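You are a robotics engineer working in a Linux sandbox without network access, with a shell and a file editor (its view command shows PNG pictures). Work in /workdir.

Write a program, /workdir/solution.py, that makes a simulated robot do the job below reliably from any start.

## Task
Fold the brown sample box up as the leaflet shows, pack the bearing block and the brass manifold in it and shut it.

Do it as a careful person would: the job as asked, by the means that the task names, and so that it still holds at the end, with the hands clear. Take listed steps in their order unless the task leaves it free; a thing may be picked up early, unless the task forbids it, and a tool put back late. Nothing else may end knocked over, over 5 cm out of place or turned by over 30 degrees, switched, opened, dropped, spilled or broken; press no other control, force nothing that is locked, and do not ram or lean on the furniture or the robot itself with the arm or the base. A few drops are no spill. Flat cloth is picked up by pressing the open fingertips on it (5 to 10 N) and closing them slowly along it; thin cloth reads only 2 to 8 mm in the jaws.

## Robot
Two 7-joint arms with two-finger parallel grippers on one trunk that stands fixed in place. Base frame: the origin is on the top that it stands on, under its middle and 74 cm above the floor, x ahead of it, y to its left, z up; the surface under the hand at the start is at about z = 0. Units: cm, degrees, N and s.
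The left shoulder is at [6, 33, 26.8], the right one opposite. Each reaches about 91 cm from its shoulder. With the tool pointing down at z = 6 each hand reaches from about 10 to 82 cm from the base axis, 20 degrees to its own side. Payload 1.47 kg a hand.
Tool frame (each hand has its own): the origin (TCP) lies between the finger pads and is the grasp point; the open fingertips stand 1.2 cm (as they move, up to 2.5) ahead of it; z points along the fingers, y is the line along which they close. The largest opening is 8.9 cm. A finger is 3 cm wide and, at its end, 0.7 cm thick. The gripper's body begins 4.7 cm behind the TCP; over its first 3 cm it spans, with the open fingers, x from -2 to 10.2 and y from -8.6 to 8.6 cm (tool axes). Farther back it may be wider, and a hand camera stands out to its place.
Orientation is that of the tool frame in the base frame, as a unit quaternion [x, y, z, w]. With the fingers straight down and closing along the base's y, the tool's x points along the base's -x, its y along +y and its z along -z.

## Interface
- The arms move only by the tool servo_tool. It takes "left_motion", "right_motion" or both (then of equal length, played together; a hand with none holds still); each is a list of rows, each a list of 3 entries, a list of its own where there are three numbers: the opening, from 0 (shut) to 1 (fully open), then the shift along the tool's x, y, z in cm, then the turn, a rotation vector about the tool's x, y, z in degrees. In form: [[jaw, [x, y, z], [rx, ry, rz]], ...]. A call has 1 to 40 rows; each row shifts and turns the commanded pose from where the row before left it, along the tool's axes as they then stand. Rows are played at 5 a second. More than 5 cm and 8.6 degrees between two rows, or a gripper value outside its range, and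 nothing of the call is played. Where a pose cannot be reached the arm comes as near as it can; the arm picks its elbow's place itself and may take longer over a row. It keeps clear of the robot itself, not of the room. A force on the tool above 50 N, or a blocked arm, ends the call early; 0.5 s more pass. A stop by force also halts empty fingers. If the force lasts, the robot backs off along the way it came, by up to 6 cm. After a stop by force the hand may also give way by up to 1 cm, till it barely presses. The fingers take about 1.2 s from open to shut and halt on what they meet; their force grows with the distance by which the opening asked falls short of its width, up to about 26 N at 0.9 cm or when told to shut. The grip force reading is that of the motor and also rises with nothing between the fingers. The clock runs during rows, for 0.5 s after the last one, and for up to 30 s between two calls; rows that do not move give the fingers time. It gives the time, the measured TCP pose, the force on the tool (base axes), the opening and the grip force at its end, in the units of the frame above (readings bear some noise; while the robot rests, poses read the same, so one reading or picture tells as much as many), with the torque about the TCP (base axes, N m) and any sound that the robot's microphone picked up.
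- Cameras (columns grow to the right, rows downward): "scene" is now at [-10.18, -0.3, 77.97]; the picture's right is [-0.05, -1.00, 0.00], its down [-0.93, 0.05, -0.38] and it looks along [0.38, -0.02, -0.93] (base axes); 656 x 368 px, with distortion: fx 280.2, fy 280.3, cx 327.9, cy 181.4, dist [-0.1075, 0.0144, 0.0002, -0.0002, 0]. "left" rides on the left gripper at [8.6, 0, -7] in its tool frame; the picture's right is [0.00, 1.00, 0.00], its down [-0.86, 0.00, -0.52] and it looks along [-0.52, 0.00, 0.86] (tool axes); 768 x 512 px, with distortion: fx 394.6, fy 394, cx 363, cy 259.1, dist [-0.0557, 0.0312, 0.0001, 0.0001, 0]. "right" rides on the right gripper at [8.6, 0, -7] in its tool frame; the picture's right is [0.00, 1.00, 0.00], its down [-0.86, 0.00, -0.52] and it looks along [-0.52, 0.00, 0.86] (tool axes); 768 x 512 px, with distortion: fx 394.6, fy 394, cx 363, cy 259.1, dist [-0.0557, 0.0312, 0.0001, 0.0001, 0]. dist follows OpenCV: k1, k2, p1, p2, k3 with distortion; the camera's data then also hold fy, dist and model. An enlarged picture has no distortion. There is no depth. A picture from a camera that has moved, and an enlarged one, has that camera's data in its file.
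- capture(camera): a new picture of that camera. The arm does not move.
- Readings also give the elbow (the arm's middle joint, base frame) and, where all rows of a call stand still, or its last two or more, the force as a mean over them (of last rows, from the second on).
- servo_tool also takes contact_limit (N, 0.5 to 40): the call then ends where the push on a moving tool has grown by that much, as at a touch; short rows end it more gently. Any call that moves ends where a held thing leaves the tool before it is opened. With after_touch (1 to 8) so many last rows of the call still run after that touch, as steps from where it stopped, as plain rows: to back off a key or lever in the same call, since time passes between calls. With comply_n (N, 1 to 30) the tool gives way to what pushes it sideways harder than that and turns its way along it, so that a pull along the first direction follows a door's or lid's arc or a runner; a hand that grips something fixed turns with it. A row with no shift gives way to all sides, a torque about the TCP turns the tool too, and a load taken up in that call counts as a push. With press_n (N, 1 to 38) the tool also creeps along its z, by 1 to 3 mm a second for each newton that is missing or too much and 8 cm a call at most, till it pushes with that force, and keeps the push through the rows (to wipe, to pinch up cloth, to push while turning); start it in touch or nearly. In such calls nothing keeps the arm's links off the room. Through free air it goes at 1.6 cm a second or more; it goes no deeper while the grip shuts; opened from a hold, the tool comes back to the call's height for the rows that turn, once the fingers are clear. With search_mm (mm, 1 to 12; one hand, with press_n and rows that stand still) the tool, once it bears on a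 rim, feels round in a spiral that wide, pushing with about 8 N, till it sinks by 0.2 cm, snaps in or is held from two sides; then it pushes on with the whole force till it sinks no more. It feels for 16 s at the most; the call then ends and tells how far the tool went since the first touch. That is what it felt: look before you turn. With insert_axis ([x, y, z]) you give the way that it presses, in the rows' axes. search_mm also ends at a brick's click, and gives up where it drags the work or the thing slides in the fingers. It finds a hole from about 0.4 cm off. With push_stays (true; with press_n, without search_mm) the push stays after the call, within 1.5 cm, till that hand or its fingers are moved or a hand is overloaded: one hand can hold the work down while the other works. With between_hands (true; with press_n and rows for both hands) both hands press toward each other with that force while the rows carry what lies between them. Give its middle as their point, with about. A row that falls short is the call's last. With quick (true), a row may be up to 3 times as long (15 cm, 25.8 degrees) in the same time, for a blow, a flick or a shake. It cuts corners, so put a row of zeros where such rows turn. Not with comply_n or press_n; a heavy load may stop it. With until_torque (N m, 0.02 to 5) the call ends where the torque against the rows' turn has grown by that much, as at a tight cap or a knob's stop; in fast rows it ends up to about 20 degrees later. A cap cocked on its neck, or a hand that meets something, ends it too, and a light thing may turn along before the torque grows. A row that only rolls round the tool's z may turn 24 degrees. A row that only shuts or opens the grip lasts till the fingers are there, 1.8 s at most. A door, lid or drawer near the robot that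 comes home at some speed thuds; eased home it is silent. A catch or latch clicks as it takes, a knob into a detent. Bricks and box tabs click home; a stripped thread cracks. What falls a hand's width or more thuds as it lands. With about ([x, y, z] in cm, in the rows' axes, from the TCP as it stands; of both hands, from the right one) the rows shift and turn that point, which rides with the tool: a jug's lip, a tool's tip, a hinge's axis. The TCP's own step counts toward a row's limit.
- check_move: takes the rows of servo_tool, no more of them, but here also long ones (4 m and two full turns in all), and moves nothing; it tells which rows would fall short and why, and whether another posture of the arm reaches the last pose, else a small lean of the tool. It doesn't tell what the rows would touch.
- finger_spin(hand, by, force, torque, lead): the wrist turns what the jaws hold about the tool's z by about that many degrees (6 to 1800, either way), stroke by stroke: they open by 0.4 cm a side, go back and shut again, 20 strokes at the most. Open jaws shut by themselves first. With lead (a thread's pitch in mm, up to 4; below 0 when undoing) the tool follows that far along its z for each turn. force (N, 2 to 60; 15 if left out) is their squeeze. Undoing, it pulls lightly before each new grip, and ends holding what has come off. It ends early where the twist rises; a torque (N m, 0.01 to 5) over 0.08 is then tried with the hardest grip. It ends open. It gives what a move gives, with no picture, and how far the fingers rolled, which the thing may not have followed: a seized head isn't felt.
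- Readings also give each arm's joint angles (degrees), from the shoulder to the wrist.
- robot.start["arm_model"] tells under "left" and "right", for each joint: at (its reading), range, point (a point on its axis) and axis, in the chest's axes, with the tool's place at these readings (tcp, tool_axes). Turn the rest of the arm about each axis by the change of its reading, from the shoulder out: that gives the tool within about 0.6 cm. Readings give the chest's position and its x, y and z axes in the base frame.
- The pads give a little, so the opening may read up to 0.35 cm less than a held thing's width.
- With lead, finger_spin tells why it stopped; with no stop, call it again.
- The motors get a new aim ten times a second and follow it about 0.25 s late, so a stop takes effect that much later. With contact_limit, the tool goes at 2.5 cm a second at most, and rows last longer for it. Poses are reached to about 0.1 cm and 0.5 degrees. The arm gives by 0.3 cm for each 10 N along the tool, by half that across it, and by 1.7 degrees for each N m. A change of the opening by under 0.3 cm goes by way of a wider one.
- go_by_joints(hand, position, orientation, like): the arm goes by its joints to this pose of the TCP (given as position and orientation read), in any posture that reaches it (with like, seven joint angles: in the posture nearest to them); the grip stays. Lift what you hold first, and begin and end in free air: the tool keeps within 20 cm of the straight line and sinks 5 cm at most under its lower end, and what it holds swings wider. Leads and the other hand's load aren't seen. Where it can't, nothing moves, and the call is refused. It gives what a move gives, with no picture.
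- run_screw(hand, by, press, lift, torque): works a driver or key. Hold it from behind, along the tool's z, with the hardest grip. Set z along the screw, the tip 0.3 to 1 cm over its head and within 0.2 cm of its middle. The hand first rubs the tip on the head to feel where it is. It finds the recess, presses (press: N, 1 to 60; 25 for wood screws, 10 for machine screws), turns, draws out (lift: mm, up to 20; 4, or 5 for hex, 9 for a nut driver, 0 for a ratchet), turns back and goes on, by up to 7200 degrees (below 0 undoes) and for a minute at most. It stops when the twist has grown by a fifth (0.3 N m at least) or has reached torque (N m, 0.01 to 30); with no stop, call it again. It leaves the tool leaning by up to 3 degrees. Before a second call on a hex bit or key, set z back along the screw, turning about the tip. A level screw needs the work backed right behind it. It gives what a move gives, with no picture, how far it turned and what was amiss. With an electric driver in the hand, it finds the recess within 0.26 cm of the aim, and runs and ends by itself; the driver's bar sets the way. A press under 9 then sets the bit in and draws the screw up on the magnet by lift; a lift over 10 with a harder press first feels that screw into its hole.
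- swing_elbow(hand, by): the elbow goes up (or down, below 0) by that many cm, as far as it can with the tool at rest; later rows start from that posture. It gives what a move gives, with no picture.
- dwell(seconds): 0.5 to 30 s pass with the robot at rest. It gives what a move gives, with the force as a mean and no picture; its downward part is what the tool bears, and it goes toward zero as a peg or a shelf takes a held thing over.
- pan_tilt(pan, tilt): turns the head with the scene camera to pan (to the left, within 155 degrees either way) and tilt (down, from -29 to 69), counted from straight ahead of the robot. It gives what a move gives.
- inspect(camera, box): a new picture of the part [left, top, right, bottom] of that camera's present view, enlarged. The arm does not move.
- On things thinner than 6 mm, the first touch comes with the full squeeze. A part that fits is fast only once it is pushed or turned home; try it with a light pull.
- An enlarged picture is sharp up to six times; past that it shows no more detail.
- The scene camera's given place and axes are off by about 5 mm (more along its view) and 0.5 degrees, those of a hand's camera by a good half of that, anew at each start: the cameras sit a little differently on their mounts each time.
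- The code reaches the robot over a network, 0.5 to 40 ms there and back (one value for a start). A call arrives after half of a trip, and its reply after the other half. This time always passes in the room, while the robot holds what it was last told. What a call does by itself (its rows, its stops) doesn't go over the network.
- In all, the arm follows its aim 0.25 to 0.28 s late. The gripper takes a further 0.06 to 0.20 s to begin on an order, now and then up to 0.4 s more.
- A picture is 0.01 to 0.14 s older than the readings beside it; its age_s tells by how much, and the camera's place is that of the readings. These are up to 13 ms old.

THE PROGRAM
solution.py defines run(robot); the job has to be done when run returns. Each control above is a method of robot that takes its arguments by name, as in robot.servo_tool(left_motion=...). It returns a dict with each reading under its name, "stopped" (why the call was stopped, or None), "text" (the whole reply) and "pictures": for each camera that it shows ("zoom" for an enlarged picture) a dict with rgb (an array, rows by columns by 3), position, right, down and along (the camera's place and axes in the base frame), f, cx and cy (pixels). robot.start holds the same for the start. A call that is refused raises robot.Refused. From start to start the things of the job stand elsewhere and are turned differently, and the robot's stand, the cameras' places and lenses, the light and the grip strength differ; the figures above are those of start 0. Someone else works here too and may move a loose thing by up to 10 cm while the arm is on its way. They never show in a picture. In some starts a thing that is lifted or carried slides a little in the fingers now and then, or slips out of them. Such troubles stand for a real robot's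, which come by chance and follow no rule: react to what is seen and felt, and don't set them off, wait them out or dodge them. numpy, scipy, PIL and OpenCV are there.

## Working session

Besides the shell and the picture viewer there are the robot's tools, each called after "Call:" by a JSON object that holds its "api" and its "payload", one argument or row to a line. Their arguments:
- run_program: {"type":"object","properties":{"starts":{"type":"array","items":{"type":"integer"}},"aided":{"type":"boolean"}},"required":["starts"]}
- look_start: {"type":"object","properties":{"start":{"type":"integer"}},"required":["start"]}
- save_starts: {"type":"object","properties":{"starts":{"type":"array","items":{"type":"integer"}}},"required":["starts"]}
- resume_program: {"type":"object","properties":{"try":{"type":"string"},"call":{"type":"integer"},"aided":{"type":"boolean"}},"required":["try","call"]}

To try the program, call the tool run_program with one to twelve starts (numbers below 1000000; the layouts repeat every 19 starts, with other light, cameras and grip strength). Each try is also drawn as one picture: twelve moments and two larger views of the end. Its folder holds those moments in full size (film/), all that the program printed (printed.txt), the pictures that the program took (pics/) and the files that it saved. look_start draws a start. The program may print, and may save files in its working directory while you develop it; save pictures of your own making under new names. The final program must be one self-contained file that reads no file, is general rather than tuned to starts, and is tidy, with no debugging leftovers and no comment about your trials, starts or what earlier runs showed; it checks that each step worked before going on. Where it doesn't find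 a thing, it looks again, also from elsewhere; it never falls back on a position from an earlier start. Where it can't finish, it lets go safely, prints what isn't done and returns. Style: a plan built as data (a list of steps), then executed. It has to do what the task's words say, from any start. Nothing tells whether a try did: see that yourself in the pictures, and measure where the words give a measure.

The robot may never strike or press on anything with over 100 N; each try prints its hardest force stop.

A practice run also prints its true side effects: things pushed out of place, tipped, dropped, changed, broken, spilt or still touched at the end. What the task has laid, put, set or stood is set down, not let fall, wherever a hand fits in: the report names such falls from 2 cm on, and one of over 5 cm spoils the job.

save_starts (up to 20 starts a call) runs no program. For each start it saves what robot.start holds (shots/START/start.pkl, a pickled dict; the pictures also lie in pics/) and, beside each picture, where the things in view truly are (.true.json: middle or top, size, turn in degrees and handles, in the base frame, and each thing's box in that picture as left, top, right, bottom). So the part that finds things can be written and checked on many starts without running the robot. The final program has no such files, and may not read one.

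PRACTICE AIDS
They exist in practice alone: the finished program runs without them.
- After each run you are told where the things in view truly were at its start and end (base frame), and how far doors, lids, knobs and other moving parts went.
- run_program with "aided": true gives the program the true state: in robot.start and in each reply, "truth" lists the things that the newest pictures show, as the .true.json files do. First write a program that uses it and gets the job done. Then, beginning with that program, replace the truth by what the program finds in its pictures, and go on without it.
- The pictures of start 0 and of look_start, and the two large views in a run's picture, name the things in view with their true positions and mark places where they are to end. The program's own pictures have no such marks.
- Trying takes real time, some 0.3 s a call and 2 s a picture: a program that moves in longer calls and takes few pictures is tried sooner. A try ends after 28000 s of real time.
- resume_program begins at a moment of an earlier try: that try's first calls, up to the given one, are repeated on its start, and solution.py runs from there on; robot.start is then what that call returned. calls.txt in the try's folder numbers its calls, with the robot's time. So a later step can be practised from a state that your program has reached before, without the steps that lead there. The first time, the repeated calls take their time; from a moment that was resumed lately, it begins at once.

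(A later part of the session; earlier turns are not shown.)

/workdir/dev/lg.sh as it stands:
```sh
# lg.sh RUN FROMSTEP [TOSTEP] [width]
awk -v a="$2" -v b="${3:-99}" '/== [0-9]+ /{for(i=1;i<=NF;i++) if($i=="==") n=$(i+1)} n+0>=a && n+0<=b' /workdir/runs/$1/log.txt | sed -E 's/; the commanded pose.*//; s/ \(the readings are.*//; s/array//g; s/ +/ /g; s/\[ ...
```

Call:
{"api": "run_program", "payload": {
  "starts": [25,26,27,28,30,31,36,37],
  "aided": true
}}

```text
start 25: the program ran to its end; ended at 888 s after 495 calls; force stops 0; side effects: none; picture: runs/079_start25/film.png
truly, at the start (base frame, cm): brown sample box middle [24.7, 29.7, 0.2], turned -36.0 degrees; bearing block middle [36.7, -20.9, 0.9], turned 55.0 degrees; brown sample box inside top [24.8, 29.8, 0.3], turned -36.0 degrees; brass manifold middle [58.8, 42.0, 0.9], turned -41.0 degrees; leaflet middle [46.1, 9.1, 13.3], turned -133.0 degrees; brown sample box right lid wing middle [45.7, 41.3, 0.2], turned to 0.0 degrees (shut 90.0, open 0.0); brown sample box lid middle [37.1, 47.0, 0.2], turned to 0.0 degrees (shut 90.0, open 0.0); brown sample box right front ear middle [27.8, 14.3, 0.2], turned to -0.0 degrees (shut 90.0, open 0.0); brown sample box lid flap middle [42.9, 55.1, 0.2], turned to 0.0 degrees (shut 90.0, open 0.0); brown sample box right side middle [34.0, 23.0, 0.2], turned to -0.0 degrees (shut 90.0, open 0.0); brown sample box right back ear middle [40.3, 31.8, 0.2], turned to 0.0 degrees (shut 90.0, open 0.0); brown sample box back wall middle [31.1, 38.6, 0.2], turned to -0.0 degrees (shut 90.0, open 0.0); brown sample box left lid wing middle [28.9, 53.3, 0.2], turned to 0.0 degrees (shut 90.0, open 0.0); stapler arm middle [20.3, -14.4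, 4.1], turned to -0.0 degrees (shut 0.0, open 9.0); stapler middle [20.2, -14.5, 1.6], turned 32.0 degrees; brown sample box front wall middle [18.4, 20.8, 0.2], turned to -0.0 degrees (shut 90.0, open 0.0)
truly, at the end (base frame, cm): brown sample box middle [26.3, -16.1, 0.2], turned 1.0 degrees; bearing block middle [25.9, -34.0, 0.9], turned 100.0 degrees; brown sample box inside top [26.2, -15.9, 0.3], turned 1.0 degrees; brass manifold middle [58.8, 42.0, 0.9], turned -41.0 degrees; brown sample box wall top middle [26.4, -23.9, 5.7], turned to 83.2 degrees (shut 90.0, open 0.0); brown sample box front wall middle [26.4, -24.3, 2.9], turned to 89.5 degrees (shut 90.0, open 0.0); brown sample box inner wall middle [26.4, -23.6, 3.0], turned to 96.0 degrees (shut 90.0, open 0.0); brown sample box left front ear middle [20.6, -24.0, 3.0], turned to 89.6 degrees (shut 90.0, open 0.0); brown sample box right front ear middle [32.1, -23.8, 2.9], turned to 89.6 degrees (shut 90.0, open 0.0); brown sample box left side middle [17.5, -16.2, 2.9], turned to 88.9 degrees (shut 90.0, open 0.0); brown sample box right side middle [34.9, -15.9, 2.9], turned to 89.7 degrees (shut 90.0, open 0.0); brown sample box left back ear middle [20.3, -8.1, 3.0], turned to 84.6 degrees (shut 90.0, open 0.0); brown sample box right back ear middle [31.8, -7.9, 2.9], turned to 84.6 degrees (shut 90.0, open 0.0); brown sample box back wall middle [26.1, -5.5, 1.5], turned to 29.5 degrees (shut 90.0, open 0.0); brown sample box left lid wing middle [17.7, 2.7, 8.6], turned to 90.5 degrees (shut 90.0, open 0.0); brown sample box right lid wing middle [34.0, 3.0, 8.6], turned to 92.0 degrees (shut 90.0, open 0.0)
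truly, parts that move: brown sample box right lid wing turns from 90 (shut) to 0 (open) degrees: 0 at the start, 0 to 155.6 on the way, 92 at the end; brown sample box lid turns from 90 (shut) to 0 (open) degrees: 0 at the start, -0.6 to 5.3 on the way, -0.6 at the end; brown sample box right front ear turns from 90 (shut) to 0 (open) degrees: -0 at the start, -20.1 to 147 on the way, 89.6 at the end; brown sample box lid flap turns from 90 (shut) to 0 (open) degrees: 0 at the start, 0 to 93.5 on the way, 52.3 at the end; brown sample box right side turns from 90 (shut) to 0 (open) degrees: -0 at the start, -0 to 143.5 on the way, 89.7 at the end; brown sample box right back ear turns from 90 (shut) to 0 (open) degrees: 0 at the start, -20 to 146.4 on the way, 84.6 at the end; brown sample box back wall turns from 90 (shut) to 0 (open) degrees: -0 at the start, -0.1 to 83.7 on the way, 29.5 at the end; brown sample box left lid wing turns from 90 (shut) to 0 (open) degrees: 0 at the start, 0 to 154.2 on the way, 90.5 at the end

start 26: the program ran to its end; ended at 908 s after 479 calls; force stops 3, the hardest at 50 N; side effects: none; picture: runs/079_start26/film.png
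truly, at the start (base frame, cm): brown sample box middle [23.6, 26.1, 0.2], turned -63.0 degrees; bearing block middle [25.4, -23.1, 0.9], turned -111.0 degrees; brown sample box inside top [23.7, 26.2, 0.3], turned -63.0 degrees; brass manifold middle [55.4, 48.3, 0.9], turned -168.0 degrees; leaflet middle [49.4, 8.5, 13.3], turned -134.0 degrees; brown sample box left lid wing middle [38.1, 45.2, 0.2], turned to 0.0 degrees (shut 90.0, open 0.0); brown sample box lid flap middle [51.4, 40.4, 0.2], turned to 0.0 degrees (shut 90.0, open 0.0); brown sample box lid middle [42.5, 35.9, 0.2], turned to 0.0 degrees (shut 90.0, open 0.0); brown sample box left back ear middle [27.9, 41.1, 0.2], turned to 0.0 degrees (shut 90.0, open 0.0); brown sample box back wall middle [33.3, 31.1, 0.2], turned to -0.0 degrees (shut 90.0, open 0.0); brown sample box right back ear middle [38.4, 20.9, 0.2], turned to 0.0 degrees (shut 90.0, open 0.0); brown sample box right side middle [28.8, 15.9, 0.2], turned to -0.0 degrees (shut 90.0, open 0.0); brown sample box right lid wing middle [47.5, 26.8, 0.2], turned to 0.0 degrees (shut 90.0, open 0.0); stapler arm middle [20.3, -14.4, 4.1], turned to -0.0 degrees (shut 0.0, open 9.0); stapler middle [20.2, -14.5, 1.6], turned 32.0 degrees; brown sample box left side middle [18.3, 36.2, 0.2], turned to -0.0 degrees (shut 90.0, open 0.0)
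truly, at the end (base frame, cm): brown sample box middle [26.7, -15.8, 0.2], turned 1.0 degrees; bearing block middle [29.7, -15.8, 1.2], turned -89.0 degrees; brown sample box inside top [26.7, -15.7, 0.3], turned 1.0 degrees; brass manifold middle [23.2, -16.4, 1.2], turned -89.0 degrees; brown sample box lid flap middle [26.1, 10.6, 13.0], turned to 51.7 degrees (shut 90.0, open 0.0); brown sample box wall top middle [26.8, -23.7, 5.7], turned to 84.6 degrees (shut 90.0, open 0.0); brown sample box front wall middle [26.8, -24.0, 2.9], turned to 89.5 degrees (shut 90.0, open 0.0); brown sample box inner wall middle [26.8, -23.3, 3.0], turned to 94.7 degrees (shut 90.0, open 0.0); brown sample box lid middle [26.3, 3.7, 6.8], turned to -0.7 degrees (shut 90.0, open 0.0); brown sample box right lid wing middle [34.4, 3.1, 8.8], turned to 92.1 degrees (shut 90.0, open 0.0); brown sample box left lid wing middle [18.2, 2.7, 8.8], turned to 92.3 degrees (shut 90.0, open 0.0); brown sample box left front ear middle [21.1, -23.8, 3.0], turned to 89.6 degrees (shut 90.0, open 0.0); brown sample box right side middle [35.3, -15.6, 2.9], turned to 90.1 degrees (shut 90.0, open 0.0); brown sample box left side middle [18.0, -16.0, 2.9], turned to 88.9 degrees (shut 90.0, open 0.0); brown sample box back wall middle [26.5, -5.3, 1.6], turned to 30.9 degrees (shut 90.0, open 0.0); brown sample box right back ear middle [32.2, -7.7, 2.9], turned to 85.6 degrees (shut 90.0, open 0.0)
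truly, parts that move: brown sample box left lid wing turns from 90 (shut) to 0 (open) degrees: 0 at the start, 0 to 156.5 on the way, 92.3 at the end; brown sample box lid flap turns from 90 (shut) to 0 (open) degrees: 0 at the start, 0 to 93.8 on the way, 51.7 at the end; brown sample box lid turns from 90 (shut) to 0 (open) degrees: 0 at the start, -0.7 to 3.8 on the way, -0.7 at the end; brown sample box left back ear turns from 90 (shut) to 0 (open) degrees: 0 at the start, -24.5 to 146 on the way, 84.3 at the end; brown sample box back wall turns from 90 (shut) to 0 (open) degrees: -0 at the start, -0.1 to 85.8 on the way, 30.9 at the end; brown sample box right back ear turns from 90 (shut) to 0 (open) degrees: 0 at the start, -19.4 to 148.2 on the way, 85.6 at the end; brown sample box right side turns from 90 (shut) to 0 (open) degrees: -0 at the start, -0 to 143.3 on the way, 90.1 at the end; brown sample box right lid wing turns from 90 (shut) to 0 (open) degrees: 0 at the start, 0 to 156.3 on the way, 92.1 at the end

start 27: the program ran to its end; ended at 983 s after 525 calls; force stops 0; side effects: none; picture: runs/079_start27/film.png
truly, at the start (base frame, cm): brown sample box middle [16.5, -2.5, 0.2], turned 7.0 degrees; bearing block middle [57.7, -10.8, 0.9], turned 13.0 degrees; brown sample box inside top [16.5, -2.3, 0.3], turned 7.0 degrees; brass manifold middle [24.2, 43.5, 0.9], turned -47.0 degrees; stapler arm middle [39.5, -20.9, 4.1], turned to -0.0 degrees (shut 0.0, open 9.0); stapler middle [39.5, -21.0, 1.6], turned 77.0 degrees; leaflet middle [40.2, 11.9, 13.3], turned -85.0 degrees; brown sample box right front ear middle [29.2, -11.7, 0.2], turned to -0.0 degrees (shut 90.0, open 0.0); brown sample box right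 lid wing middle [24.1, 20.3, 0.2], turned to 0.0 degrees (shut 90.0, open 0.0); brown sample box right side middle [27.8, -1.0, 0.2], turned to -0.0 degrees (shut 90.0, open 0.0); brown sample box lid flap middle [12.6, 28.6, 0.2], turned to 0.0 degrees (shut 90.0, open 0.0); brown sample box right back ear middle [26.5, 9.6, 0.2], turned to 0.0 degrees (shut 90.0, open 0.0); brown sample box lid middle [13.9, 18.7, 0.2], turned to 0.0 degrees (shut 90.0, open 0.0)
truly, at the end (base frame, cm): brown sample box middle [21.8, -16.6, 0.2], turned 1.0 degrees; brown sample box wall top middle [22.0, -24.4, 5.7], turned to 82.3 degrees (shut 90.0, open 0.0)
truly, parts that move: stapler arm turns from 0 (shut) to 9 (open) degrees: -0 at the start, -0 to -0 on the way, -0 at the end; brown sample box right front ear turns from 90 (shut) to 0 (open) degrees: -0 at the start, -22.1 to 147.8 on the way, 89.6 at the end; brown sample box right lid wing turns from 90 (shut) to 0 (open) degrees: 0 at the start, 0 to 156.9 on the way, 92.1 at the end; brown sample box right side turns from 90 (shut) to 0 (open) degrees: -0 at the start, -0 to 144.3 on the way, 90.1 at the end; brown sample box lid flap turns from 90 (shut) to 0 (open) degrees: 0 at the start, 0 to 113.7 on the way, 87.9 at the end; brown sample box right back ear turns from 90 (shut) to 0 (open) degrees: 0 at the start, -22.1 to 147.6 on the way, 89.5 at the end; brown sample box lid turns from 90 (shut) to 0 (open) degrees: 0 at the start, -0.6 to 91.9 on the way, 91.9 at the end; brown sample box wall top turns from 90 (shut) to 0 (open) degrees: -0 at the start, -0 to 97.7 on the way, 82.3 at the end

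start 28: the program ran to its end; ended at 962 s after 537 calls; force stops 0; side effects: none; picture: runs/079_start28/film.png
truly, at the start (base frame, cm): brown sample box middle [16.6, 11.4, 0.2], turned 17.0 degrees; bearing block middle [55.8, -15.6, 0.9], turned -57.0 degrees; brown sample box inside top [16.5, 11.5, 0.3], turned 17.0 degrees; leaflet middle [44.8, 20.0, 13.3], turned -89.0 degrees; brown sample box right front ear middle [30.6, 4.3, 0.2], turned to -0.0 degrees (shut 90.0, open 0.0); brown sample box right side middle [27.5, 14.6, 0.2], turned to -0.0 degrees (shut 90.0, open 0.0); stapler arm middle [39.5, -15.9, 4.1], turned to -0.0 degrees (shut 0.0, open 9.0); brown sample box right lid wing middle [20.3, 35.1, 0.2], turned to 0.0 degrees (shut 90.0, open 0.0); brown sample box front wall middle [19.7, 0.9, 0.2], turned to -0.0 degrees (shut 90.0, open 0.0); brown sample box wall top middle [20.6, -2.1, 0.2], turned to -0.0 degrees (shut 90.0, open 0.0); stapler middle [39.5, -16.0, 1.6], turned 77.0 degrees; brown sample box inner wall middle [21.4, -5.0, 0.2], turned to -0.0 degrees (shut 90.0, open 0.0); brown sample box right back ear middle [24.4, 24.9, 0.2], turned to 0.0 degrees (shut 90.0, open 0.0); notebook middle [50.0, 66.0, 0.7], turned -82.0 degrees; brown sample box back wall middle [13.5, 21.8, 0.2], turned to -0.0 degrees (shut 90.0, open 0.0); brown sample box lid flap middle [7.7, 41.3, 0.2], turned to 0.0 degrees (shut 90.0, open 0.0)
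truly, at the end (base frame, cm): brown sample box middle [21.9, -16.5, 0.2], turned 2.0 degrees; brown sample box wall top middle [22.1, -24.4, 5.7], turned to 82.0 degrees (shut 90.0, open 0.0)
truly, parts that move: brown sample box right front ear turns from 90 (shut) to 0 (open) degrees: -0 at the start, -16.9 to 146.5 on the way, 89.6 at the end; brown sample box right side turns from 90 (shut) to 0 (open) degrees: -0 at the start, -0.1 to 142.4 on the way, 90.1 at the end; stapler arm turns from 0 (shut) to 9 (open) degrees: -0 at the start, -0 to -0 on the way, -0 at the end; brown sample box right lid wing turns from 90 (shut) to 0 (open) degrees: 0 at the start, 0 to 153.9 on the way, 90.5 at the end; brown sample box front wall turns from 90 (shut) to 0 (open) degrees: -0 at the start, -0.1 to 90.5 on the way, 89.5 at the end; brown sample box wall top turns from 90 (shut) to 0 (open) degrees: -0 at the start, -0.6 to 97.4 on the way, 82 at the end; brown sample box inner wall turns from 90 (shut) to 0 (open) degrees: -0 at the start, -0 to 108.7 on the way, 97.2 at the end; brown sample box right back ear turns from 90 (shut) to 0 (open) degrees: 0 at the start, -16.8 to 147.7 on the way, 89.5 at the end

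start 30: the program ran to its end; ended at 1066 s after 612 calls; force stops 0; side effects: none; picture: runs/079_start30/film.png
truly, at the start (base frame, cm): brown sample box middle [1.8, -16.0, 0.2], turned -8.0 degrees; bearing block middle [49.5, -56.1, 0.9], turned -50.0 degrees; brown sample box inside top [1.8, -15.9, 0.3], turned -8.0 degrees; brass manifold middle [21.6, 24.5, 0.9], turned -19.0 degrees; leaflet middle [39.3, -9.5, 13.3], turned -93.0 degrees; stapler arm middle [34.5, -45.9, 4.1], turned to -0.0 degrees (shut 0.0, open 9.0); stapler middle [34.5, -46.0, 1.6], turned 77.0 degrees; brown sample box right back ear middle [14.6, -7.0, 0.2], turned to 0.0 degrees (shut 90.0, open 0.0); brown sample box right lid wing middle [15.1, 3.9, 0.2], turned to 0.0 degrees (shut 90.0, open 0.0); brown sample box right side middle [13.1, -17.7, 0.2], turned to -0.0 degrees (shut 90.0, open 0.0); brown sample box lid middle [4.8, 5.1, 0.2], turned to 0.0 degrees (shut 90.0, open 0.0); brown sample box back wall middle [3.4, -5.2, 0.2], turned to -0.0 degrees (shut 90.0, open 0.0); brown sample box right front ear middle [11.6, -28.3, 0.2], turned to -0.0 degrees (shut 90.0, open 0.0)
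truly, at the end (base frame, cm): brown sample box middle [18.0, -16.6, 0.2], turned 1.0 degrees; stapler arm middle [34.5, -45.9, 4.1], turned to -0.0 degrees (shut 0.0, open 9.0)
truly, parts that move: stapler arm turns from 0 (shut) to 9 (open) degrees: -0 at the start, -0 to -0 on the way, -0 at the end; brown sample box right back ear turns from 90 (shut) to 0 (open) degrees: 0 at the start, -18.2 to 147.5 on the way, 89.5 at the end; brown sample box right lid wing turns from 90 (shut) to 0 (open) degrees: 0 at the start, 0 to 155.3 on the way, 91.2 at the end; brown sample box right side turns from 90 (shut) to 0 (open) degrees: -0 at the start, -0.2 to 142.9 on the way, 90.1 at the end; brown sample box lid turns from 90 (shut) to 0 (open) degrees: 0 at the start, -0.7 to 91.8 on the way, 91.8 at the end; brown sample box back wall turns from 90 (shut) to 0 (open) degrees: -0 at the start, -0.1 to 90.5 on the way, 88.2 at the end; brown sample box right front ear turns from 90 (shut) to 0 (open) degrees: -0 at the start, -18.2 to 147.1 on the way, 89.6 at the end; brown sample box lid flap turns from 90 (shut) to 0 (open) degrees: 0 at the start, 0 to 115.4 on the way, 88 at the end

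start 31: the program ran to its end; ended at 732 s after 423 calls; force stops 2, the hardest at 50 N; side effects: none; picture: runs/079_start31/film.png
truly, at the start (base frame, cm): brown sample box middle [1.7, -17.7, 0.2], turned -4.0 degrees; bearing block middle [50.9, -42.0, 0.9], turned -179.0 degrees; brown sample box inside top [1.7, -17.5, 0.3], turned -4.0 degrees; brass manifold middle [33.9, 26.1, 0.9], turned -66.0 degrees; stapler arm middle [39.5, -40.9, 4.1], turned to -0.0 degrees (shut 0.0, open 9.0); stapler middle [39.5, -41.0, 1.6], turned 77.0 degrees; leaflet middle [39.3, -8.5, 13.3], turned -86.0 degrees; brown sample box right front ear middle [12.2, -29.3, 0.2], turned to -0.0 degrees (shut 90.0, open 0.0)
truly, at the end (base frame, cm): brown sample box middle [26.7, -2.4, 0.2], turned -3.0 degrees; bearing block middle [50.9, -42.0, 0.9], turned -179.0 degrees; brown sample box inside top [26.7, -2.3, 0.3], turned -3.0 degrees; brass manifold middle [48.3, 25.8, 0.9], turned -67.0 degrees; brown sample box inner wall middle [26.3, -12.0, 6.6], turned to 76.5 degrees (shut 90.0, open 0.0); brown sample box wall top middle [26.2, -14.1, 4.8], turned to 18.3 degrees (shut 90.0, open 0.0); brown sample box right front ear middle [32.3, -10.8, 3.2], turned to 85.5 degrees (shut 90.0, open 0.0); brown sample box front wall middle [26.3, -12.3, 2.3], turned to 51.8 degrees (shut 90.0, open 0.0); brown sample box right back ear middle [33.1, 5.3, 3.2], turned to 85.7 degrees (shut 90.0, open 0.0); brown sample box left back ear middle [21.2, 5.9, 3.1], turned to 85.2 degrees (shut 90.0, open 0.0); brown sample box back wall middle [27.3, 8.5, 0.2], turned to 0.0 degrees (shut 90.0, open 0.0); brown sample box left side middle [17.9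, -2.0, 2.9], turned to 86.1 degrees (shut 90.0, open 0.0); brown sample box right side middle [35.6, -2.9, 2.9], turned to 84.5 degrees (shut 90.0, open 0.0); brown sample box lid middle [27.8, 18.9, 0.2], turned to -0.1 degrees (shut 90.0, open 0.0); brown sample box right lid wing middle [38.1, 18.7, 0.2], turned to 0.6 degrees (shut 90.0, open 0.0); brown sample box left lid wing middle [17.5, 19.7, 0.2], turned to 0.3 degrees (shut 90.0, open 0.0)
truly, parts that move: stapler arm turns from 0 (shut) to 9 (open) degrees: -0 at the start, -0 to -0 on the way, -0 at the end; brown sample box right front ear turns from 90 (shut) to 0 (open) degrees: -0 at the start, -16 to 146.8 on the way, 85.5 at the end; brown sample box right lid wing turns from 90 (shut) to 0 (open) degrees: 0 at the start, 0 to 1 on the way, 0.6 at the end; brown sample box lid flap turns from 90 (shut) to 0 (open) degrees: 0 at the start, 0 to 0.1 on the way, 0.1 at the end; brown sample box right back ear turns from 90 (shut) to 0 (open) degrees: 0 at the start, -16 to 147.6 on the way, 85.7 at the end; brown sample box lid turns from 90 (shut) to 0 (open) degrees: 0 at the start, -0.5 to 0.1 on the way, -0.1 at the end; brown sample box right side turns from 90 (shut) to 0 (open) degrees: -0 at the start, -0.1 to 142 on the way, 84.5 at the end; brown sample box back wall turns from 90 (shut) to 0 (open) degrees: -0 at the start, -0.1 to 0.7 on the way, 0 at the end

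start 36: the program ran to its end; ended at 1002 s after 552 calls; force stops 0; side effects: none; picture: runs/079_start36/film.png
truly, at the start (base frame, cm): brown sample box middle [6.0, 16.1, 0.2], turned 15.0 degrees; bearing block middle [50.4, -23.9, 0.9], turned 51.0 degrees; brown sample box inside top [6.0, 16.3, 0.3], turned 15.0 degrees; brass manifold middle [25.4, 52.4, 0.9], turned 128.0 degrees; leaflet middle [37.8, 18.4, 13.3], turned -91.0 degrees; stapler arm middle [39.5, -15.9, 4.1], turned to -0.0 degrees (shut 0.0, open 9.0); stapler middle [39.5, -16.0, 1.6], turned 77.0 degrees; brown sample box right front ear middle [19.8, 8.6, 0.2], turned to -0.0 degrees (shut 90.0, open 0.0); brown sample box lid flap middle [-1.9, 46.4, 0.2], turned to 0.0 degrees (shut 90.0, open 0.0); brown sample box right side middle [17.1, 19.0, 0.2], turned to -0.0 degrees (shut 90.0, open 0.0); brown sample box right lid wing middle [10.5, 39.7, 0.2], turned to 0.0 degrees (shut 90.0, open 0.0); brown sample box lid middle [0.6, 36.8, 0.2], turned to 0.0 degrees (shut 90.0, open 0.0); brown sample box inner wall middle [10.3, -0.4, 0.2], turned to -0.0 degrees (shut 90.0, open 0.0)
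truly, at the end (base frame, cm): brown sample box middle [21.9, -17.0, 0.2], turned 1.0 degrees; brown sample box wall top middle [22.1, -24.8, 5.7], turned to 84.5 degrees (shut 90.0, open 0.0); leaflet middle [38.1, 18.6, 13.3], turned -90.0 degrees
truly, parts that move: stapler arm turns from 0 (shut) to 9 (open) degrees: -0 at the start, -0 to -0 on the way, -0 at the end; brown sample box right front ear turns from 90 (shut) to 0 (open) degrees: -0 at the start, -20.5 to 146.7 on the way, 89.6 at the end; brown sample box lid flap turns from 90 (shut) to 0 (open) degrees: 0 at the start, 0 to 112.4 on the way, 87.8 at the end; brown sample box right side turns from 90 (shut) to 0 (open) degrees: -0 at the start, -0 to 143.7 on the way, 89.9 at the end; brown sample box right lid wing turns from 90 (shut) to 0 (open) degrees: 0 at the start, 0 to 156.5 on the way, 92.2 at the end; brown sample box lid turns from 90 (shut) to 0 (open) degrees: 0 at the start, -0.7 to 91.9 on the way, 91.9 at the end; brown sample box inner wall turns from 90 (shut) to 0 (open) degrees: -0 at the start, -0 to 108.5 on the way, 94.7 at the end; brown sample box right back ear turns from 90 (shut) to 0 (open) degrees: 0 at the start, -20.5 to 147.2 on the way, 89.5 at the end

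start 37: the program ran to its end; ended at 956 s after 513 calls; force stops 3, the hardest at 50 N; side effects: none; picture: runs/079_start37/film.png
truly, at the start (base frame, cm): brown sample box middle [10.9, -16.6, 0.2], turned -15.0 degrees; bearing block middle [55.7, -48.2, 0.9], turned -129.0 degrees; brown sample box inside top [11.0, -16.4, 0.3], turned -15.0 degrees; brass manifold middle [25.2, 18.3, 0.9], turned 166.0 degrees; leaflet middle [45.6, -9.3, 13.3], turned -95.0 degrees; stapler arm middle [39.5, -40.9, 4.1], turned to -0.0 degrees (shut 0.0, open 9.0); stapler middle [39.5, -41.0, 1.6], turned 77.0 degrees; brown sample box right lid wing middle [26.5, 1.7, 0.2], turned to 0.0 degrees (shut 90.0, open 0.0); brown sample box right back ear middle [24.7, -9.1, 0.2], turned to 0.0 degrees (shut 90.0, open 0.0); brown sample box right side middle [22.0, -19.5, 0.2], turned to -0.0 degrees (shut 90.0, open 0.0); brown sample box lid middle [16.4, 4.0, 0.2], turned to 0.0 degrees (shut 90.0, open 0.0); brown sample box back wall middle [13.7, -6.0, 0.2], turned to -0.0 degrees (shut 90.0, open 0.0); brown sample box lid flap middle [18.9, 13.6, 0.2], turned to 0.0 degrees (shut 90.0, open 0.0); brown sample box right front ear middle [19.2, -29.9, 0.2], turned to -0.0 degrees (shut 90.0, open 0.0)
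truly, at the end (base frame, cm): brown sample box middle [23.9, -16.5, 0.2], turned 1.0 degrees; stapler arm middle [39.5, -40.9, 4.1], turned to -0.0 degrees (shut 0.0, open 9.0); brown sample box wall top middle [24.0, -24.3, 5.7], turned to 81.6 degrees (shut 90.0, open 0.0)
truly, parts that move: stapler arm turns from 0 (shut) to 9 (open) degrees: -0 at the start, -0 to -0 on the way, -0 at the end; brown sample box right lid wing turns from 90 (shut) to 0 (open) degrees: 0 at the start, 0 to 155.1 on the way, 91.3 at the end; brown sample box right back ear turns from 90 (shut) to 0 (open) degrees: 0 at the start, -16.6 to 148.3 on the way, 89.5 at the end; brown sample box right side turns from 90 (shut) to 0 (open) degrees: -0 at the start, -0 to 142.3 on the way, 89.9 at the end; brown sample box lid turns from 90 (shut) to 0 (open) degrees: 0 at the start, -0.8 to 91.8 on the way, 91.8 at the end; brown sample box back wall turns from 90 (shut) to 0 (open) degrees: -0 at the start, -0.1 to 90.5 on the way, 88.1 at the end; brown sample box lid flap turns from 90 (shut) to 0 (open) degrees: 0 at the start, 0 to 117.1 on the way, 88.1 at the end; brown sample box right front ear turns from 90 (shut) to 0 (open) degrees: -0 at the start, -16.6 to 145.1 on the way, 89.6 at the end
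```

```bash
cd /workdir; cat > dev/tr.sh <<'E'
for r in runs/$1_*; do echo "--- $r"; sh dev/lg.sh $(basename $r) 0 99 ${2:-130} | awk '/== [0-9]+ /{n=$3} {print "s" n, $0}' | grep -E "TROUBLE|>>|PRINT|LOST|END|Error" | grep -vE "click|as much as was asked|row [45] \(.* the held thing left"; done
E
sh dev/tr.sh 079
```

```text
--- runs/079_start25
s20  880 >> stopped in row 28 (right hand): the arm was blocked (arm near the robot's body)
s20  880 TROUBLE stopped in row 28 (right hand): the arm was blocked (arm near the robot's body)
s20  884 >> right hand out of reach, approached as far as the arm can: row 4 (row 4: the arm would meet the robot's body; short by 2.0
s20  884 TROUBLE a pose was out of reach
s20  888 >> right hand out of reach, approached as far as the arm can: row 5 (row 5: the arm would meet the robot's body; short by 1.1
s20  888 TROUBLE a pose was out of reach
s20  888 PRINT Not done: pack the bearing block; pack the manifold; shut the box; push the box aside; put back what
s20  888 END call 495 real 1700
--- runs/079_start26
s22  882 >> stopped in row 17 (right hand): F passed its limit at 50 N
s22  882 TROUBLE stopped in row 17 (right hand): F passed its limit at 50 N
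s22  894 >> stopped in row 17 (right hand): F passed its limit at 50 N
s22  894 TROUBLE stopped in row 17 (right hand): F passed its limit at 50 N
s22  906 >> stopped in row 17 (right hand): F passed its limit at 50 N
s22  906 TROUBLE stopped in row 17 (right hand): F passed its limit at 50 N
s22  908 PRINT Not done: shut the box; push the box aside; put back what was moved; take the hands away.
s22  908 END call 479 real 1711
--- runs/079_start27
s22  889 >> stopped in row 3 (left hand): the held thing left the tool
s25  982 PRINT The box is folded, packed and shut.
s25  982 END call 525 real 1750
--- runs/079_start28
s25  962 PRINT The box is folded, packed and shut.
s25  962 END call 537 real 1739
--- runs/079_start30
s3  91 >> left hand out of reach, approached as far as the arm can: row 10 (row 10: the arm would meet the robot's body; short by 0.3
s3  91 TROUBLE a pose was out of reach
s22  988 >> stopped in row 10 (left hand): the held thing left the tool
s25  1066 PRINT The box is folded, packed and shut.
s25  1066 END call 612 real 2053
--- runs/079_start31
s3  117 >> stopped in row 10 (right hand): F passed its limit at 50 N
s4  189 >> stopped in row 3 (right hand): F passed its limit at 50 N
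s4  189 TROUBLE stopped in row 3 (right hand): F passed its limit at 50 N
s14  638 >> stopped in row 6 (right hand): the held thing left the tool
s14  641 >> stopped in row 6 (right hand): the held thing left the tool
s14  717 >> stopped in row 6 (right hand): the held thing left the tool
s14  720 >> stopped in row 6 (right hand): the held thing left the tool
s14  724 TROUBLE the inner wall is wedged
s14  732 END call 423 real 1348
--- runs/079_start36
s25  1002 PRINT The box is folded, packed and shut.
s25  1002 END call 552 real 1822
--- runs/079_start37
s3  104 >> stopped in row 8 (right hand): F passed its limit at 50 N
s3  110 >> stopped in row 4 (right hand): F passed its limit at 50 N
s3  118 >> stopped in row 13 (right hand): F passed its limit at 50 N
s25  956 PRINT The box is folded, packed and shut.
s25  956 END call 513 real 1800
```

```bash
cd /workdir && sh dev/lg.sh 079_start31 12 15 150 | grep -vE "bear |elbow"; cat runs/079_start31/printed.txt | tail -5
```

```text
 459 == 12 fold up the front wall call 278 real 884
 466 <66> box (26.8 -2.4 -2.0) err 0.03 0.16 -0.0 f=-4 sh 1.00
 466 <66> box (26.8 -2.4 -2.0) err 0.03 0.16 -0.0 sh 1.00
 479 holds l tip [0.03 5.4 0.31] err [0.46 -0.46 0.7] F [-1 1 31] w 0.01 [145 -24 -110 167 -12 -11 39]
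 479 <67> box (26.9 -2.8 -2.3) err 0.03 -0.14 -0.3 f=0 sh 1.00
 479 <67> box (26.9 -2.8 -2.3) err 0.03 -0.14 -0.3 sh 1.00
 484 touch 0.04 r tip [3.33 0.02 0.17] err [0.19 0.02 -0.] F [8 0 10] w 4.2 [34 -18 -4 178 10 18 24]
 489 lifted r tip [1.9 -0.09 3.71] err [0.47 -0.08 -0.19] F [13 -1 6] w 4.28 [33 -28 -1 175 8 30 28]
 495 <68> box (26.9 -2.8 -2.5) err 0.07 -0.22 -0.5 f=-3 s=5 i=8 sh 1.00
 495 <68> box (26.9 -2.8 -2.5) err 0.07 -0.22 -0.5 sh 1.00
 507 front r tip [-4.44 -0.02 9.86] err [-0.08 -0.03 0.21] F [1 -1 3] w 4.03 [43 -22 7 160 15 35 40]
 517 [69r] f=42
 517 <69> box (26.8 -2.6 -2.8) err 0.03 -0.07 0.2 f=40 s=9 i=10 sh 0.99
 517 <69> box (26.8 -2.6 -2.9) err 0.01 -0.07 0.1 sh 0.99
 517 == 13 roll the inner wall over the ears call 306 real 980
 534 creased r tip [0.22 -5.84 5.28] err [0.2 0.33 0.38] F [0 2 7] w 0.0 [38 -15 11 162 13 28 41]
 536 creased r tip [0.21 -5.75 5.15] err [0.19 0.42 0.65] F [-1 2 11] w 0.0 [38 -15 12 162 13 28 41]
 546 curled r tip [0.11 -4.39 2.06] err [0.09 0.38 0.16] F [0 5 4] w 0.0 [38 -6 14 161 12 20 43]
 552 [70r] f=52 i=74
 552 <70> box (26.8 -2.7 -2.8) err 0.04 -0.18 0.2 f=50 s=57 i=22 sh 1.00
 552 <70> box (26.8 -2.7 -2.8) err 0.04 -0.18 0.2 sh 1.00
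 552 == 14 click the tabs home call 318 real 1041
 562 roll r tip [0.02 -5.55 4.17] err [0.01 0.1 0.46] F [-3 -7 11] w 5.49 [43 -12 7 162 10 26 44]
 564 roll r tip [0.03 -5.8 2.94] err [0.03 -0.03 0.24] F [-1 -7 7] w 5.1 [43 -10 7 162 10 24 44]
 567 roll r tip [0.06 -5.88 2.21] err [0.05 0.18 0.4] F [-4 -1 10] w 4.78 [42 -8 8 162 8 22 45]
 568 roll r tip [0.07 -6.11 1.24] err [0.05 0.37 0.2] F [-3 5 4] w 4.16 [42 -5 8 162 5 21 48]
 570 roll r tip [0.03 -6.72 0.65] err [0.02 0.25 -0.02] F [1 7 0] w 2.97 [41 -4 8 162 4 21 49]
 571 roll r tip [0.01 -7.17 0.61] err [-0.01 0.2 -0.04] F [3 4 -1] w 2.12 [40 -4 9 162 0 22 52]
 573 roll r tip [0.01 -7.61 0.57] err [0. 0.05 -0.18] F [0 1 0] w 1.26 [40 -5 8 162 1 22 50]
 574 pinch r tip [0.01 -7.7 0.71] err [-0. 0.17 -0.13] F [-1 -3 0] w 0.91 [40 -5 8 162 1 23 50]
 575 roll r tip [0.09 -7.52 0.89] err [0.08 0.31 0.05] F [0 0 -1] w 3.07 [40 -6 8 162 2 23 49]
 582 press r tip [-0.04 -7.41 5.75] err [-0.04 0.38 0.65] F [-5 0 14] w 0.0 [43 -16 5 161 3 35 49]
 588 press r tip [2.97 -7.38 5.76] err [-0.03 0.4 0.66] F [-5 0 14] w 0.0 [41 -12 4 157 2 34 46]
 594 press r tip [-2.96 -7.3 5.76] err [0.03 0.47 0.66] F [-4 0 15] w 0.0 [45 -20 9 164 6 35 51]
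 599 [71r] i=77
 599 <71> box (26.8 -2.7 -2.9) err -0.00 -0.20 0.1 s=86 i=4 sh 1.00
 599 <71> box (26.8 -2.7 -2.9) err -0.00 -0.20 0.1 i=0 sh 1.00
 599 TROUBLE the tabs have not clicked home
 599 l tip [-0.04 5.84 0.3] err [0.44 -0.52 0.72] F [0 1 30] w 0.01 [144 -24 -110 167 -12 -11 39]
 599 r tip [0.01 -21.99 24.85] err [-0.07 -0.02 -0.15] F [0 0 0] w 0.0 [13 -56 6 151 6 84 109]
 610 [72l] s=28
 610 <73> box (26.8 -2.3 -2.8) err 0.03 0.17 0.2 f=47 s=57 i=36 sh 0.99
 610 <73> box (26.8 -2.3 -2.8) err 0.03 0.17 0.2 sh 0.99
 626 holds l tip [-0.08 5.28 0.32] err [0.5 -0.57 1.08] F [-1 2 33] w 0.01 [85 4 -31 156 98 20 -44]
 626 <74> box (26.8 -2.7 -2.9) err 0.04 -0.16 0.1 f=49 i=39 sh 1.00
 626 <74> box (26.8 -2.7 -2.9) err 0.04 -0.16 0.1 sh 1.00
 636 roll r tip [-0.07 -5.57 3.69] err [-0.06 0.04 -0.02] F [0 -5 4] w 5.08 [48 -12 1 163 10 24 43]
 638 >> stopped in row 6 (right hand): the held thing left the tool
 639 roll r tip [0.03 -5.79 2.82] err [0.03 -0.06 0.12] F [3 -1 -1] w 4.81 [48 -9 1 163 9 22 44]
 641 >> stopped in row 6 (right hand): the held thing left the tool
 642 roll r tip [0.07 -5.97 1.91] err [0.07 0.09 0.1] F [-1 5 4] w 4.86 [47 -7 2 162 6 22 46]
 644 roll r tip [0.06 -6.23 1.01] err [0.05 0.26 -0.03] F [1 7 2] w 4.24 [47 -5 3 162 4 21 48]
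 646 roll r tip [-0.1 -7.22 0.34] err [-0.08 -0.27 -0.33] F [2 -1 -1] w 2.36 [46 -4 2 163 5 20 47]
 648 roll r tip [-0.08 -7.44 0.35] err [-0.07 -0.09 -0.3] F [-2 0 0] w 1.77 [46 -4 3 162 1 22 50]
 649 roll r tip [-0.06 -7.85 0.39] err [-0.05 -0.2 -0.36] F [-2 0 0] w 1.04 [46 -5 2 163 1 22 50]
 650 pinch r tip [-0.06 -7.88 0.47] err [-0.05 -0.02 -0.37] F [0 1 -2] w 0.92 [45 -5 3 163 0 23 50]
 652 roll r tip [0.01 -7.79 0.73] err [0.01 0.04 -0.11] F [0 1 -2] w 3.06 [46 -6 2 163 1 22 49]
 659 press r tip [0.16 -7.49 5.75] err [0.16 0.29 0.65] F [-5 -1 18] w 0.0 [45 -16 3 161 2 35 49]
 665 press r tip [3.04 -7.65 5.74] err [0.05 0.13 0.64] F [-5 -1 19] w 0.0 [42 -12 1 158 1 34 46]
 671 press r tip [-2.87 -7.45 5.74] err [0.13 0.32 0.64] F [-4 -1 18] w 0.0 [48 -20 5 164 4 35 52]
 678 <75> box (26.7 -2.8 -2.8) err 0.01 -0.08 0.2 s=86 i=-4 sh 1.00
 678 <75> box (26.7 -2.8 -2.8) err 0.02 -0.07 0.2 i=-1 sh 1.00
 678 TROUBLE the tabs have not clicked home
 678 l tip [-0.11 5.76 0.31] err [0.39 -0.53 1.07] F [1 -2 28] w 0.01 [84 4 -30 156 99 20 -44]
 678 r tip [0.06 -21.87 25.05] err [-0.02 0. 0.05] F [0 0 -1] w 0.0 [14 -56 6 151 5 84 110]
 687 [76l] s=30
 687 <77> box (26.7 -2.3 -2.8) err 0.04 0.15 0.2 f=47 s=57 i=39 sh 1.00
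 687 <77> box (26.7 -2.3 -2.8) err 0.04 0.15 0.2 sh 1.00
 703 holds l tip [0.02 5.52 0.32] err [0.34 -0.59 1.18] F [-2 1 29] w 0.01 [72 3 -20 156 98 20 -44]
 703 <78> box (26.8 -2.8 -2.9) err 0.06 -0.17 0.1 f=50 i=44 sh 1.00
 703 <78> box (26.8 -2.8 -2.9) err 0.06 -0.17 0.1 sh 1.00
 715 roll r tip [-0.03 -5.7 3.76] err [-0.02 -0.08 0.05] F [0 -3 2] w 4.84 [50 -12 0 163 9 24 44]
 717 >> stopped in row 6 (right hand): the held thing left the tool
 718 roll r tip [0.02 -5.88 2.74] err [0.02 -0.12 0.04] F [0 -2 0] w 4.77 [49 -9 0 163 8 23 45]
 720 >> stopped in row 6 (right hand): the held thing left the tool
 722 roll r tip [-0.06 -6.15 1.71] err [-0.06 -0.1 -0.11] F [1 -4 -1] w 5.36 [49 -7 0 163 7 21 46]
 723 roll r tip [-0.06 -6.4 1.41] err [-0.06 0.06 0.37] F [-4 -4 11] w 5.43 [48 -6 1 163 5 21 47]
 724 roll r tip [0.01 -6.49 1.08] err [-0.01 0.46 0.41] F [-6 4 9] w 5.59 [48 -6 2 163 3 21 49]
 724 TROUBLE the inner wall is wedged
 724 l tip [-0.02 6.04 0.31] err [0.35 -0.49 1.16] F [-4 3 35] w 0.01 [72 3 -19 156 98 20 -44]
 724 r tip [0.01 -6.49 1.08] err [-0.01 0.46 0.41] F [-6 4 9] w 5.59 [48 -6 2 163 3 21 49]
 732 PRINT Not done: click the tabs home; fold the back wall; fold the far wing; fold the near wing; fold the f
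 732 END call 423 real 1348
```

```bash
cd /workdir && sh dev/lg.sh 079_start25 20 20 170 | grep -vE "bear "; sh dev/lg.sh 079_start26 22 22 170 | head -12
```

```text
 867 == 20 pack the bearing block call 485 real 1673
 871 elbow l tip [25.82 13.83 34.24] err [0.1 -0.24 -0.31] F [0 0 1] w 0.0 [25 -40 12 127 8 92 126]
 880 >> stopped in row 28 (right hand): the arm was blocked (arm near the robot's body)
 880 TROUBLE stopped in row 28 (right hand): the arm was blocked (arm near the robot's body)
 880 l tip [16.86 73.53 37.23] err [0. 0. 0.] F [1 0 0] w 0.0 [45 -69 -48 123 -50 78 3]
 880 r tip [-0.63 -16.94 31.27] err [0. 0. 0.] F [0 1 0] w 7.36 [-118 -81 33 129 36 142 169]
 884 >> right hand out of reach, approached as far as the arm can: row 4 (row 4: the arm would meet the robot's body; short by 2.0 cm and 0.0 degrees)
 884 TROUBLE a pose was out of reach
 884 l tip [16.86 73.52 37.23] err [-0. -0.01 0.] F [-1 1 0] w 0.0 [45 -69 -48 123 -50 78 3]
 884 r tip [-0.64 -16.91 27.89] err [0. 0. 0.] F [0 0 -1] w 7.36 [-124 -90 34 134 37 146 160]
 888 >> right hand out of reach, approached as far as the arm can: row 5 (row 5: the arm would meet the robot's body; short by 1.1 cm and 0.0 degrees)
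 888 TROUBLE a pose was out of reach
 888 l tip [16.85 73.53 37.23] err [-0.01 0. 0.] F [0 0 1] w 0.0 [45 -69 -48 123 -50 78 3]
 888 r tip [-0.6 -16.93 22.51] err [0. 0. 0.] F [-1 0 -1] w 7.36 [-108 -87 41 145 44 133 175]
 888 PRINT Not done: pack the bearing block; pack the manifold; shut the box; push the box aside; put back what
 888 END call 495 real 1700
 866 == 22 shut the box call 453 real 1651
 870 elbow r tip [41.74 -57.99 37.5] err [0.01 0.04 0.04] F [0 0 0] w 0.0 [-46 -28 -1 125 25 62 -54]
 878 <95> box (26.7 -16.0 1.0) err -0.00 -0.25 0.0 l=-2 sh 1.00
 878 <95> box (26.7 -16.0 1.0) err -0.00 -0.25 0.0 sh 1.00
 882 >> stopped in row 17 (right hand): F passed its limit at 50 N
 882 TROUBLE stopped in row 17 (right hand): F passed its limit at 50 N
 882 l tip [0.17 30.43 24.94] err [0. 0. 0.] F [0 0 -1] w 0.0 [42 -41 0 144 0 77 134]
 882 r tip [1.08 -10.58 4.13] err [0. 0. 0.] F [1 -1 0] w 0.0 [-28 -4 1 164 51 62 -71]
 890 <97> box (26.7 -16.0 1.0) err -0.01 -0.24 0.0 sh 1.00
 890 <97> box (26.7 -16.0 1.0) err -0.01 -0.24 0.0 sh 1.00
 894 >> stopped in row 17 (right hand): F passed its limit at 50 N
 894 TROUBLE stopped in row 17 (right hand): F passed its limit at 50 N
```

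```bash
cd /workdir && for r in runs/078_* runs/079_*; do echo "-- $(basename $r) $(sh dev/lg.sh $(basename $r) 12 14 | grep -E "\[[0-9]+r\]" | sed -E 's/ *[0-9]+ \[[0-9]+r\]//' | tr '\n' '|') $(sh dev/lg.sh $(basename $r) 12 12 | grep -oE 'err [-0-9. ]+' | tail -1)"; sh dev/lg.sh $(basename $r) 13 13 | grep -E "creased|curled" | sed -E 's/ w 0.*//; s/^ *[0-9]+//'; done; sh dev/lg.sh 075_start29 13 14
```

```text
-- 078_start21  s=2| f=48 s=7| i=31 f=52 s=57| nw=89 fw=89 i=98 f=90 s=81 nfe=90 ffe=90| err -0.04 -0.27 0.4 
 creased r tip [0.27 -5.75 5.5] err [0.24 0.41 0.6] F [2 1 9]
 creased r tip [0.28 -5.7 5.06] err [0.26 0.46 0.56] F [2 1 8]
 curled r tip [0.08 -4.46 2.2] err [0.07 0.33 0.3] F [0 3 4]
-- 078_start25  
-- 078_start26  i=8| f=48 s=4 i=12| f=52 i=28 s=56| nw=89 fw=89 i=95 f=90 s=84 nfe=90 ffe=90| err 0.02 0.10 0.0 
 creased r tip [0.11 -5.71 5.32] err [0.1 0.46 0.42] F [-1 2 8]
 creased r tip [0.13 -5.74 4.96] err [0.12 0.43 0.46] F [-3 4 8]
 curled r tip [0.06 -4.53 2.09] err [0.05 0.25 0.19] F [0 2 4]
-- 078_start27  f=48 s=5| f=52 i=29| fw=89 nw=89 i=98 f=90 s=81 ffe=90 nfe=90| err -0.01 -0.19 0.1 
 creased r tip [0.11 -5.77 5.48] err [0.1 0.41 0.58] F [-2 2 10]
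 creased r tip [0.12 -5.72 4.95] err [0.11 0.46 0.45] F [-2 2 8]
 curled r tip [0.1 -4.38 2.26] err [0.09 0.41 0.36] F [-1 3 4]
-- 078_start33  f=47 s=8| f=51 i=32| nw=89 fw=89 i=95 f=90 s=84 nfe=90 ffe=90| err 0.00 -0.17 0.1 
 creased r tip [0.15 -5.81 5.33] err [0.13 0.36 0.43] F [-2 2 11]
 creased r tip [0.13 -5.79 4.9] err [0.12 0.38 0.4] F [-2 4 8]
 curled r tip [0.07 -4.58 2.07] err [0.05 0.21 0.17] F [0 2 4]
-- 078_start35  s=4| f=49 s=8| f=52 i=28 s=57| nw=89 fw=89 i=96 f=90 s=83 nfe=90 ffe=90| err 0.01 0.06 -0.2 
 creased r tip [0.16 -5.76 5.36] err [0.15 0.41 0.46] F [-2 2 7]
 creased r tip [0.17 -5.73 4.94] err [0.16 0.44 0.44] F [-1 3 7]
 curled r tip [0.12 -4.44 2.13] err [0.12 0.34 0.23] F [0 2 4]
-- 078_start39  s=2| f=48 s=6 i=11| f=52 i=29 s=57| fw=89 nw=89 i=95 f=90 s=85 ffe=90 nfe=90| err -0.01 -0.15 0.1 
 creased r tip [0.19 -5.8 5.5] err [0.18 0.38 0.6] F [-2 2 9]
 creased r tip [0.19 -5.78 4.97] err [0.18 0.4 0.47] F [-3 4 7]
 curled r tip [0.11 -4.45 2.2] err [0.1 0.34 0.3] F [1 2 4]
-- 078_start43  f=48 s=6| f=52 i=30 s=57| fw=89 nw=89 i=98 f=90 s=81 ffe=90 nfe=90| err -0.02 -0.20 0.3 
 creased r tip [0.16 -5.72 5.41] err [0.15 0.46 0.51] F [-2 2 10]
 creased r tip [0.15 -5.7 4.96] err [0.14 0.46 0.46] F [-2 5 7]
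 curled r tip [0.1 -4.39 2.11] err [0.1 0.39 0.21] F [1 3 4]
-- 079_start25  i=8| f=48 s=8 i=12| f=51 i=30| nw=89 fw=89 i=96 f=90 s=83 nfe=90 ffe=90| err 0.05 -0.02 0.1 
 creased r tip [0.1 -5.76 5.4] err [0.09 0.41 0.5] F [-3 2 10]
 creased r tip [0.1 -5.76 4.95] err [0.09 0.4 0.45] F [-2 4 8]
 curled r tip [0.08 -4.52 2.11] err [0.07 0.26 0.21] F [0 2 4]
-- 079_start26  s=2 i=8| f=48 s=5 i=11| f=52 i=28 s=57| fw=89 nw=89 i=95 f=90 s=84 ffe=90 nfe=90| err 0.01 0.07 0.6 
 creased r tip [0.17 -5.76 5.27] err [0.15 0.42 0.37] F [-1 1 7]
 creased r tip [0.18 -5.75 4.84] err [0.16 0.43 0.34] F [0 1 6]
 curled r tip [0.09 -4.51 2.1] err [0.08 0.28 0.2] F [0 2 4]
-- 079_start27  s=2| f=49 s=4| f=52 i=30| nw=89 fw=89 i=97 f=90 s=82 nfe=90 ffe=90| err 0.01 -0.09 -0.1 
 creased r tip [0.15 -5.79 5.37] err [0.14 0.39 0.47] F [-1 2 8]
 creased r tip [0.16 -5.76 5.02] err [0.15 0.42 0.52] F [1 2 7]
 curled r tip [0.17 -4.53 2.12] err [0.16 0.26 0.22] F [0 2 4]
-- 079_start28  f=47 s=4| f=52 i=30 s=56| nw=89 fw=89 i=97 f=90 s=82 nfe=90 ffe=90| err 0.05 -0.10 0.2 
 creased r tip [0.16 -5.76 5.38] err [0.15 0.42 0.48] F [-2 1 9]
 creased r tip [0.18 -5.74 4.9] err [0.16 0.44 0.4] F [0 2 7]
 curled r tip [0.03 -4.5 2.12] err [0.02 0.28 0.22] F [1 3 4]
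-- 079_start30  f=50| f=52 i=28| nw=89 fw=89 i=95 f=90 s=84 nfe=90 ffe=90| err 0.06 0.14 -0.1 
 creased r tip [0.13 -5.7 5.41] err [0.12 0.47 0.51] F [-1 2 8]
 creased r tip [0.11 -5.66 4.85] err [0.1 0.51 0.35] F [1 1 6]
 curled r tip [0.01 -4.46 2.1] err [0.01 0.32 0.2] F [1 2 4]
-- 079_start31  f=42| f=52 i=74| i=77| err 0.01 -0.07 0.1 
 creased r tip [0.22 -5.84 5.28] err [0.2 0.33 0.38] F [0 2 7]
 creased r tip [0.21 -5.75 5.15] err [0.19 0.42 0.65] F [-1 2 11]
 curled r tip [0.11 -4.39 2.06] err [0.09 0.38 0.16] F [0 5 4]
-- 079_start36  f=46 s=6| f=52 i=30| fw=89 nw=89 i=95 f=90 s=85 ffe=90 nfe=90| err -0.02 -0.26 -0.3 
 creased r tip [0.02 -5.69 5.49] err [0.01 0.48 0.59] F [0 2 10]
 creased r tip [0.03 -5.64 5.07] err [0.03 0.53 0.57] F [-3 4 9]
 curled r tip [0.04 -4.32 2.16] err [0.03 0.46 0.26] F [2 3 3]
-- 079_start37  i=9| f=47 s=3 i=12| f=52 i=30 s=56| fw=89 nw=89 i=98 f=90 s=81 ffe=90 nfe=90| err 0.01 0.02 0.2 
 creased r tip [0.16 -5.8 5.33] err [0.15 0.39 0.43] F [1 1 8]
 creased r tip [0.14 -5.78 4.76] err [0.14 0.41 0.26] F [0 1 6]
 curled r tip [-0.03 -4.59 2.09] err [-0.03 0.21 0.19] F [0 2 4]
 494 == 13 roll the inner wall over the ears call 278 real 1
 507 creased f=86 s=81(81) i=29 ears 89 89 walls 87.9 87.9 tip [-5.77 5.39] F [2. 8.] w 0.01 box [27.2, -2.7, 0.1] L [-0. 1. 30.]
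 509 creased f=87 s=90(90) i=28 ears 89 89 walls 89.4 89.4 tip [-5.73 5.04] F [1. 9.] w 0.01 box [27.2, -2.7, 0.1] L [0. 1. 30.]
 519 curled f=90 s=98(98) i=52 ears 90 90 walls 90.0 90.1 tip [-4.36 2.19] F [2. 4.] w 0.01 box [27.2, -2.7, 0.1] L [0. 1. 30.]
 525 [62r] f=52 i=28 s=57
 525 <62> box (27.2 -2.6 -1.8) err -0.02 0.07 0.2 nw=87 fw=85 fbe=88 ffe=88 nfe=88 nbe=88 f=48 s=57 i=29 sh 1.00
 525 <62> box (27.2 -2.6 -1.8) err -0.02 0.10 0.2 sh 1.00
 525 == 14 click the tabs home call 290 real 55
 534 roll f=88 s=44(45) i=45 ears 89 90 walls 85.6 84.6 tip [-5.5 4.47] F [-7. 20.] w 5.98 box [27.2, -2.7, 0.1] L [0. 1. 30.]
 536 roll f=85 s=58(58) i=50 ears 89 89 walls 85.6 84.7 tip [-5.77 3.11] F [-8. 13.] w 5.74 box [27.2, -2.7, 0.1] L [0. 1. 30.]
 538 roll f=86 s=56(56) i=65 ears 89 89 walls 85.6 85.3 tip [-5.88 2.11] F [-2. 7.] w 5.3 box [27.2, -2.7, 0.1] L [0. 1. 30.]
 540 roll f=88 s=53(52) i=97 ears 89 89 walls 86.0 86.0 tip [-6.62 1.05] F [-2. 1.] w 3.54 box [27.2, -2.7, 0.1] L [-0. 1. 30.]
 541 roll f=89 s=60(59) i=102 ears 90 90 walls 87.1 87.1 tip [-7.12 0.77] F [-9. 6.] w 2.55 box [27.2, -2.7, 0.1] L [1. 1. 30.]
 543 roll f=90 s=73(72) i=100 ears 90 90 walls 88.2 88.2 tip [-7.53 0.63] F [-9. 2.] w 1.61 box [27.2, -2.7, 0.1] L [0. 1. 30.]
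 545 roll f=90 s=70(70) i=108 ears 90 90 walls 88.2 88.2 tip [-7.76 0.62] F [-7. 0.] w 1.16 box [27.2, -2.6, 0.1] L [0. 2. 30.]
 547 pinch f=90 s=72(71) i=110 ears 90 90 walls 88.4 88.4 tip [-7.86 0.63] F [-4. 0.] w 0.93 box [27.2, -2.6, 0.2] L [0. 2. 30.]
 548 roll f=90 s=75(75) i=104 ears 90 90 walls 88.5 88.5 tip [-7.85 0.63] F [0. -0.] w 2.98 box [27.2, -2.6, 0.1] L [0. 2. 30.]
 555 >> heard: click, click
 555 press f=90 s=81(82) i=98 ears 91 91 walls 88.8 88.8 tip [-7.5 5.79] F [-2. 16.] w 0.01 box [27.2, -2.6, 0.1] L [0. 2. 30.]
 560 [63r] nw=89 fw=89 i=97 f=90 s=82 nfe=90 ffe=90
 560 <63> box (27.2 -2.9 -1.9) err 0.02 -0.33 0.1 nw=90 fw=90 f=101 s=86 i=93 sh 1.00
 560 <63> box (27.2 -2.9 -1.9) err 0.02 -0.33 0.1 f=107 sh 1.00
 560 PRINT The box is folded, packed and shut.
 560 END call 319 real 133
```

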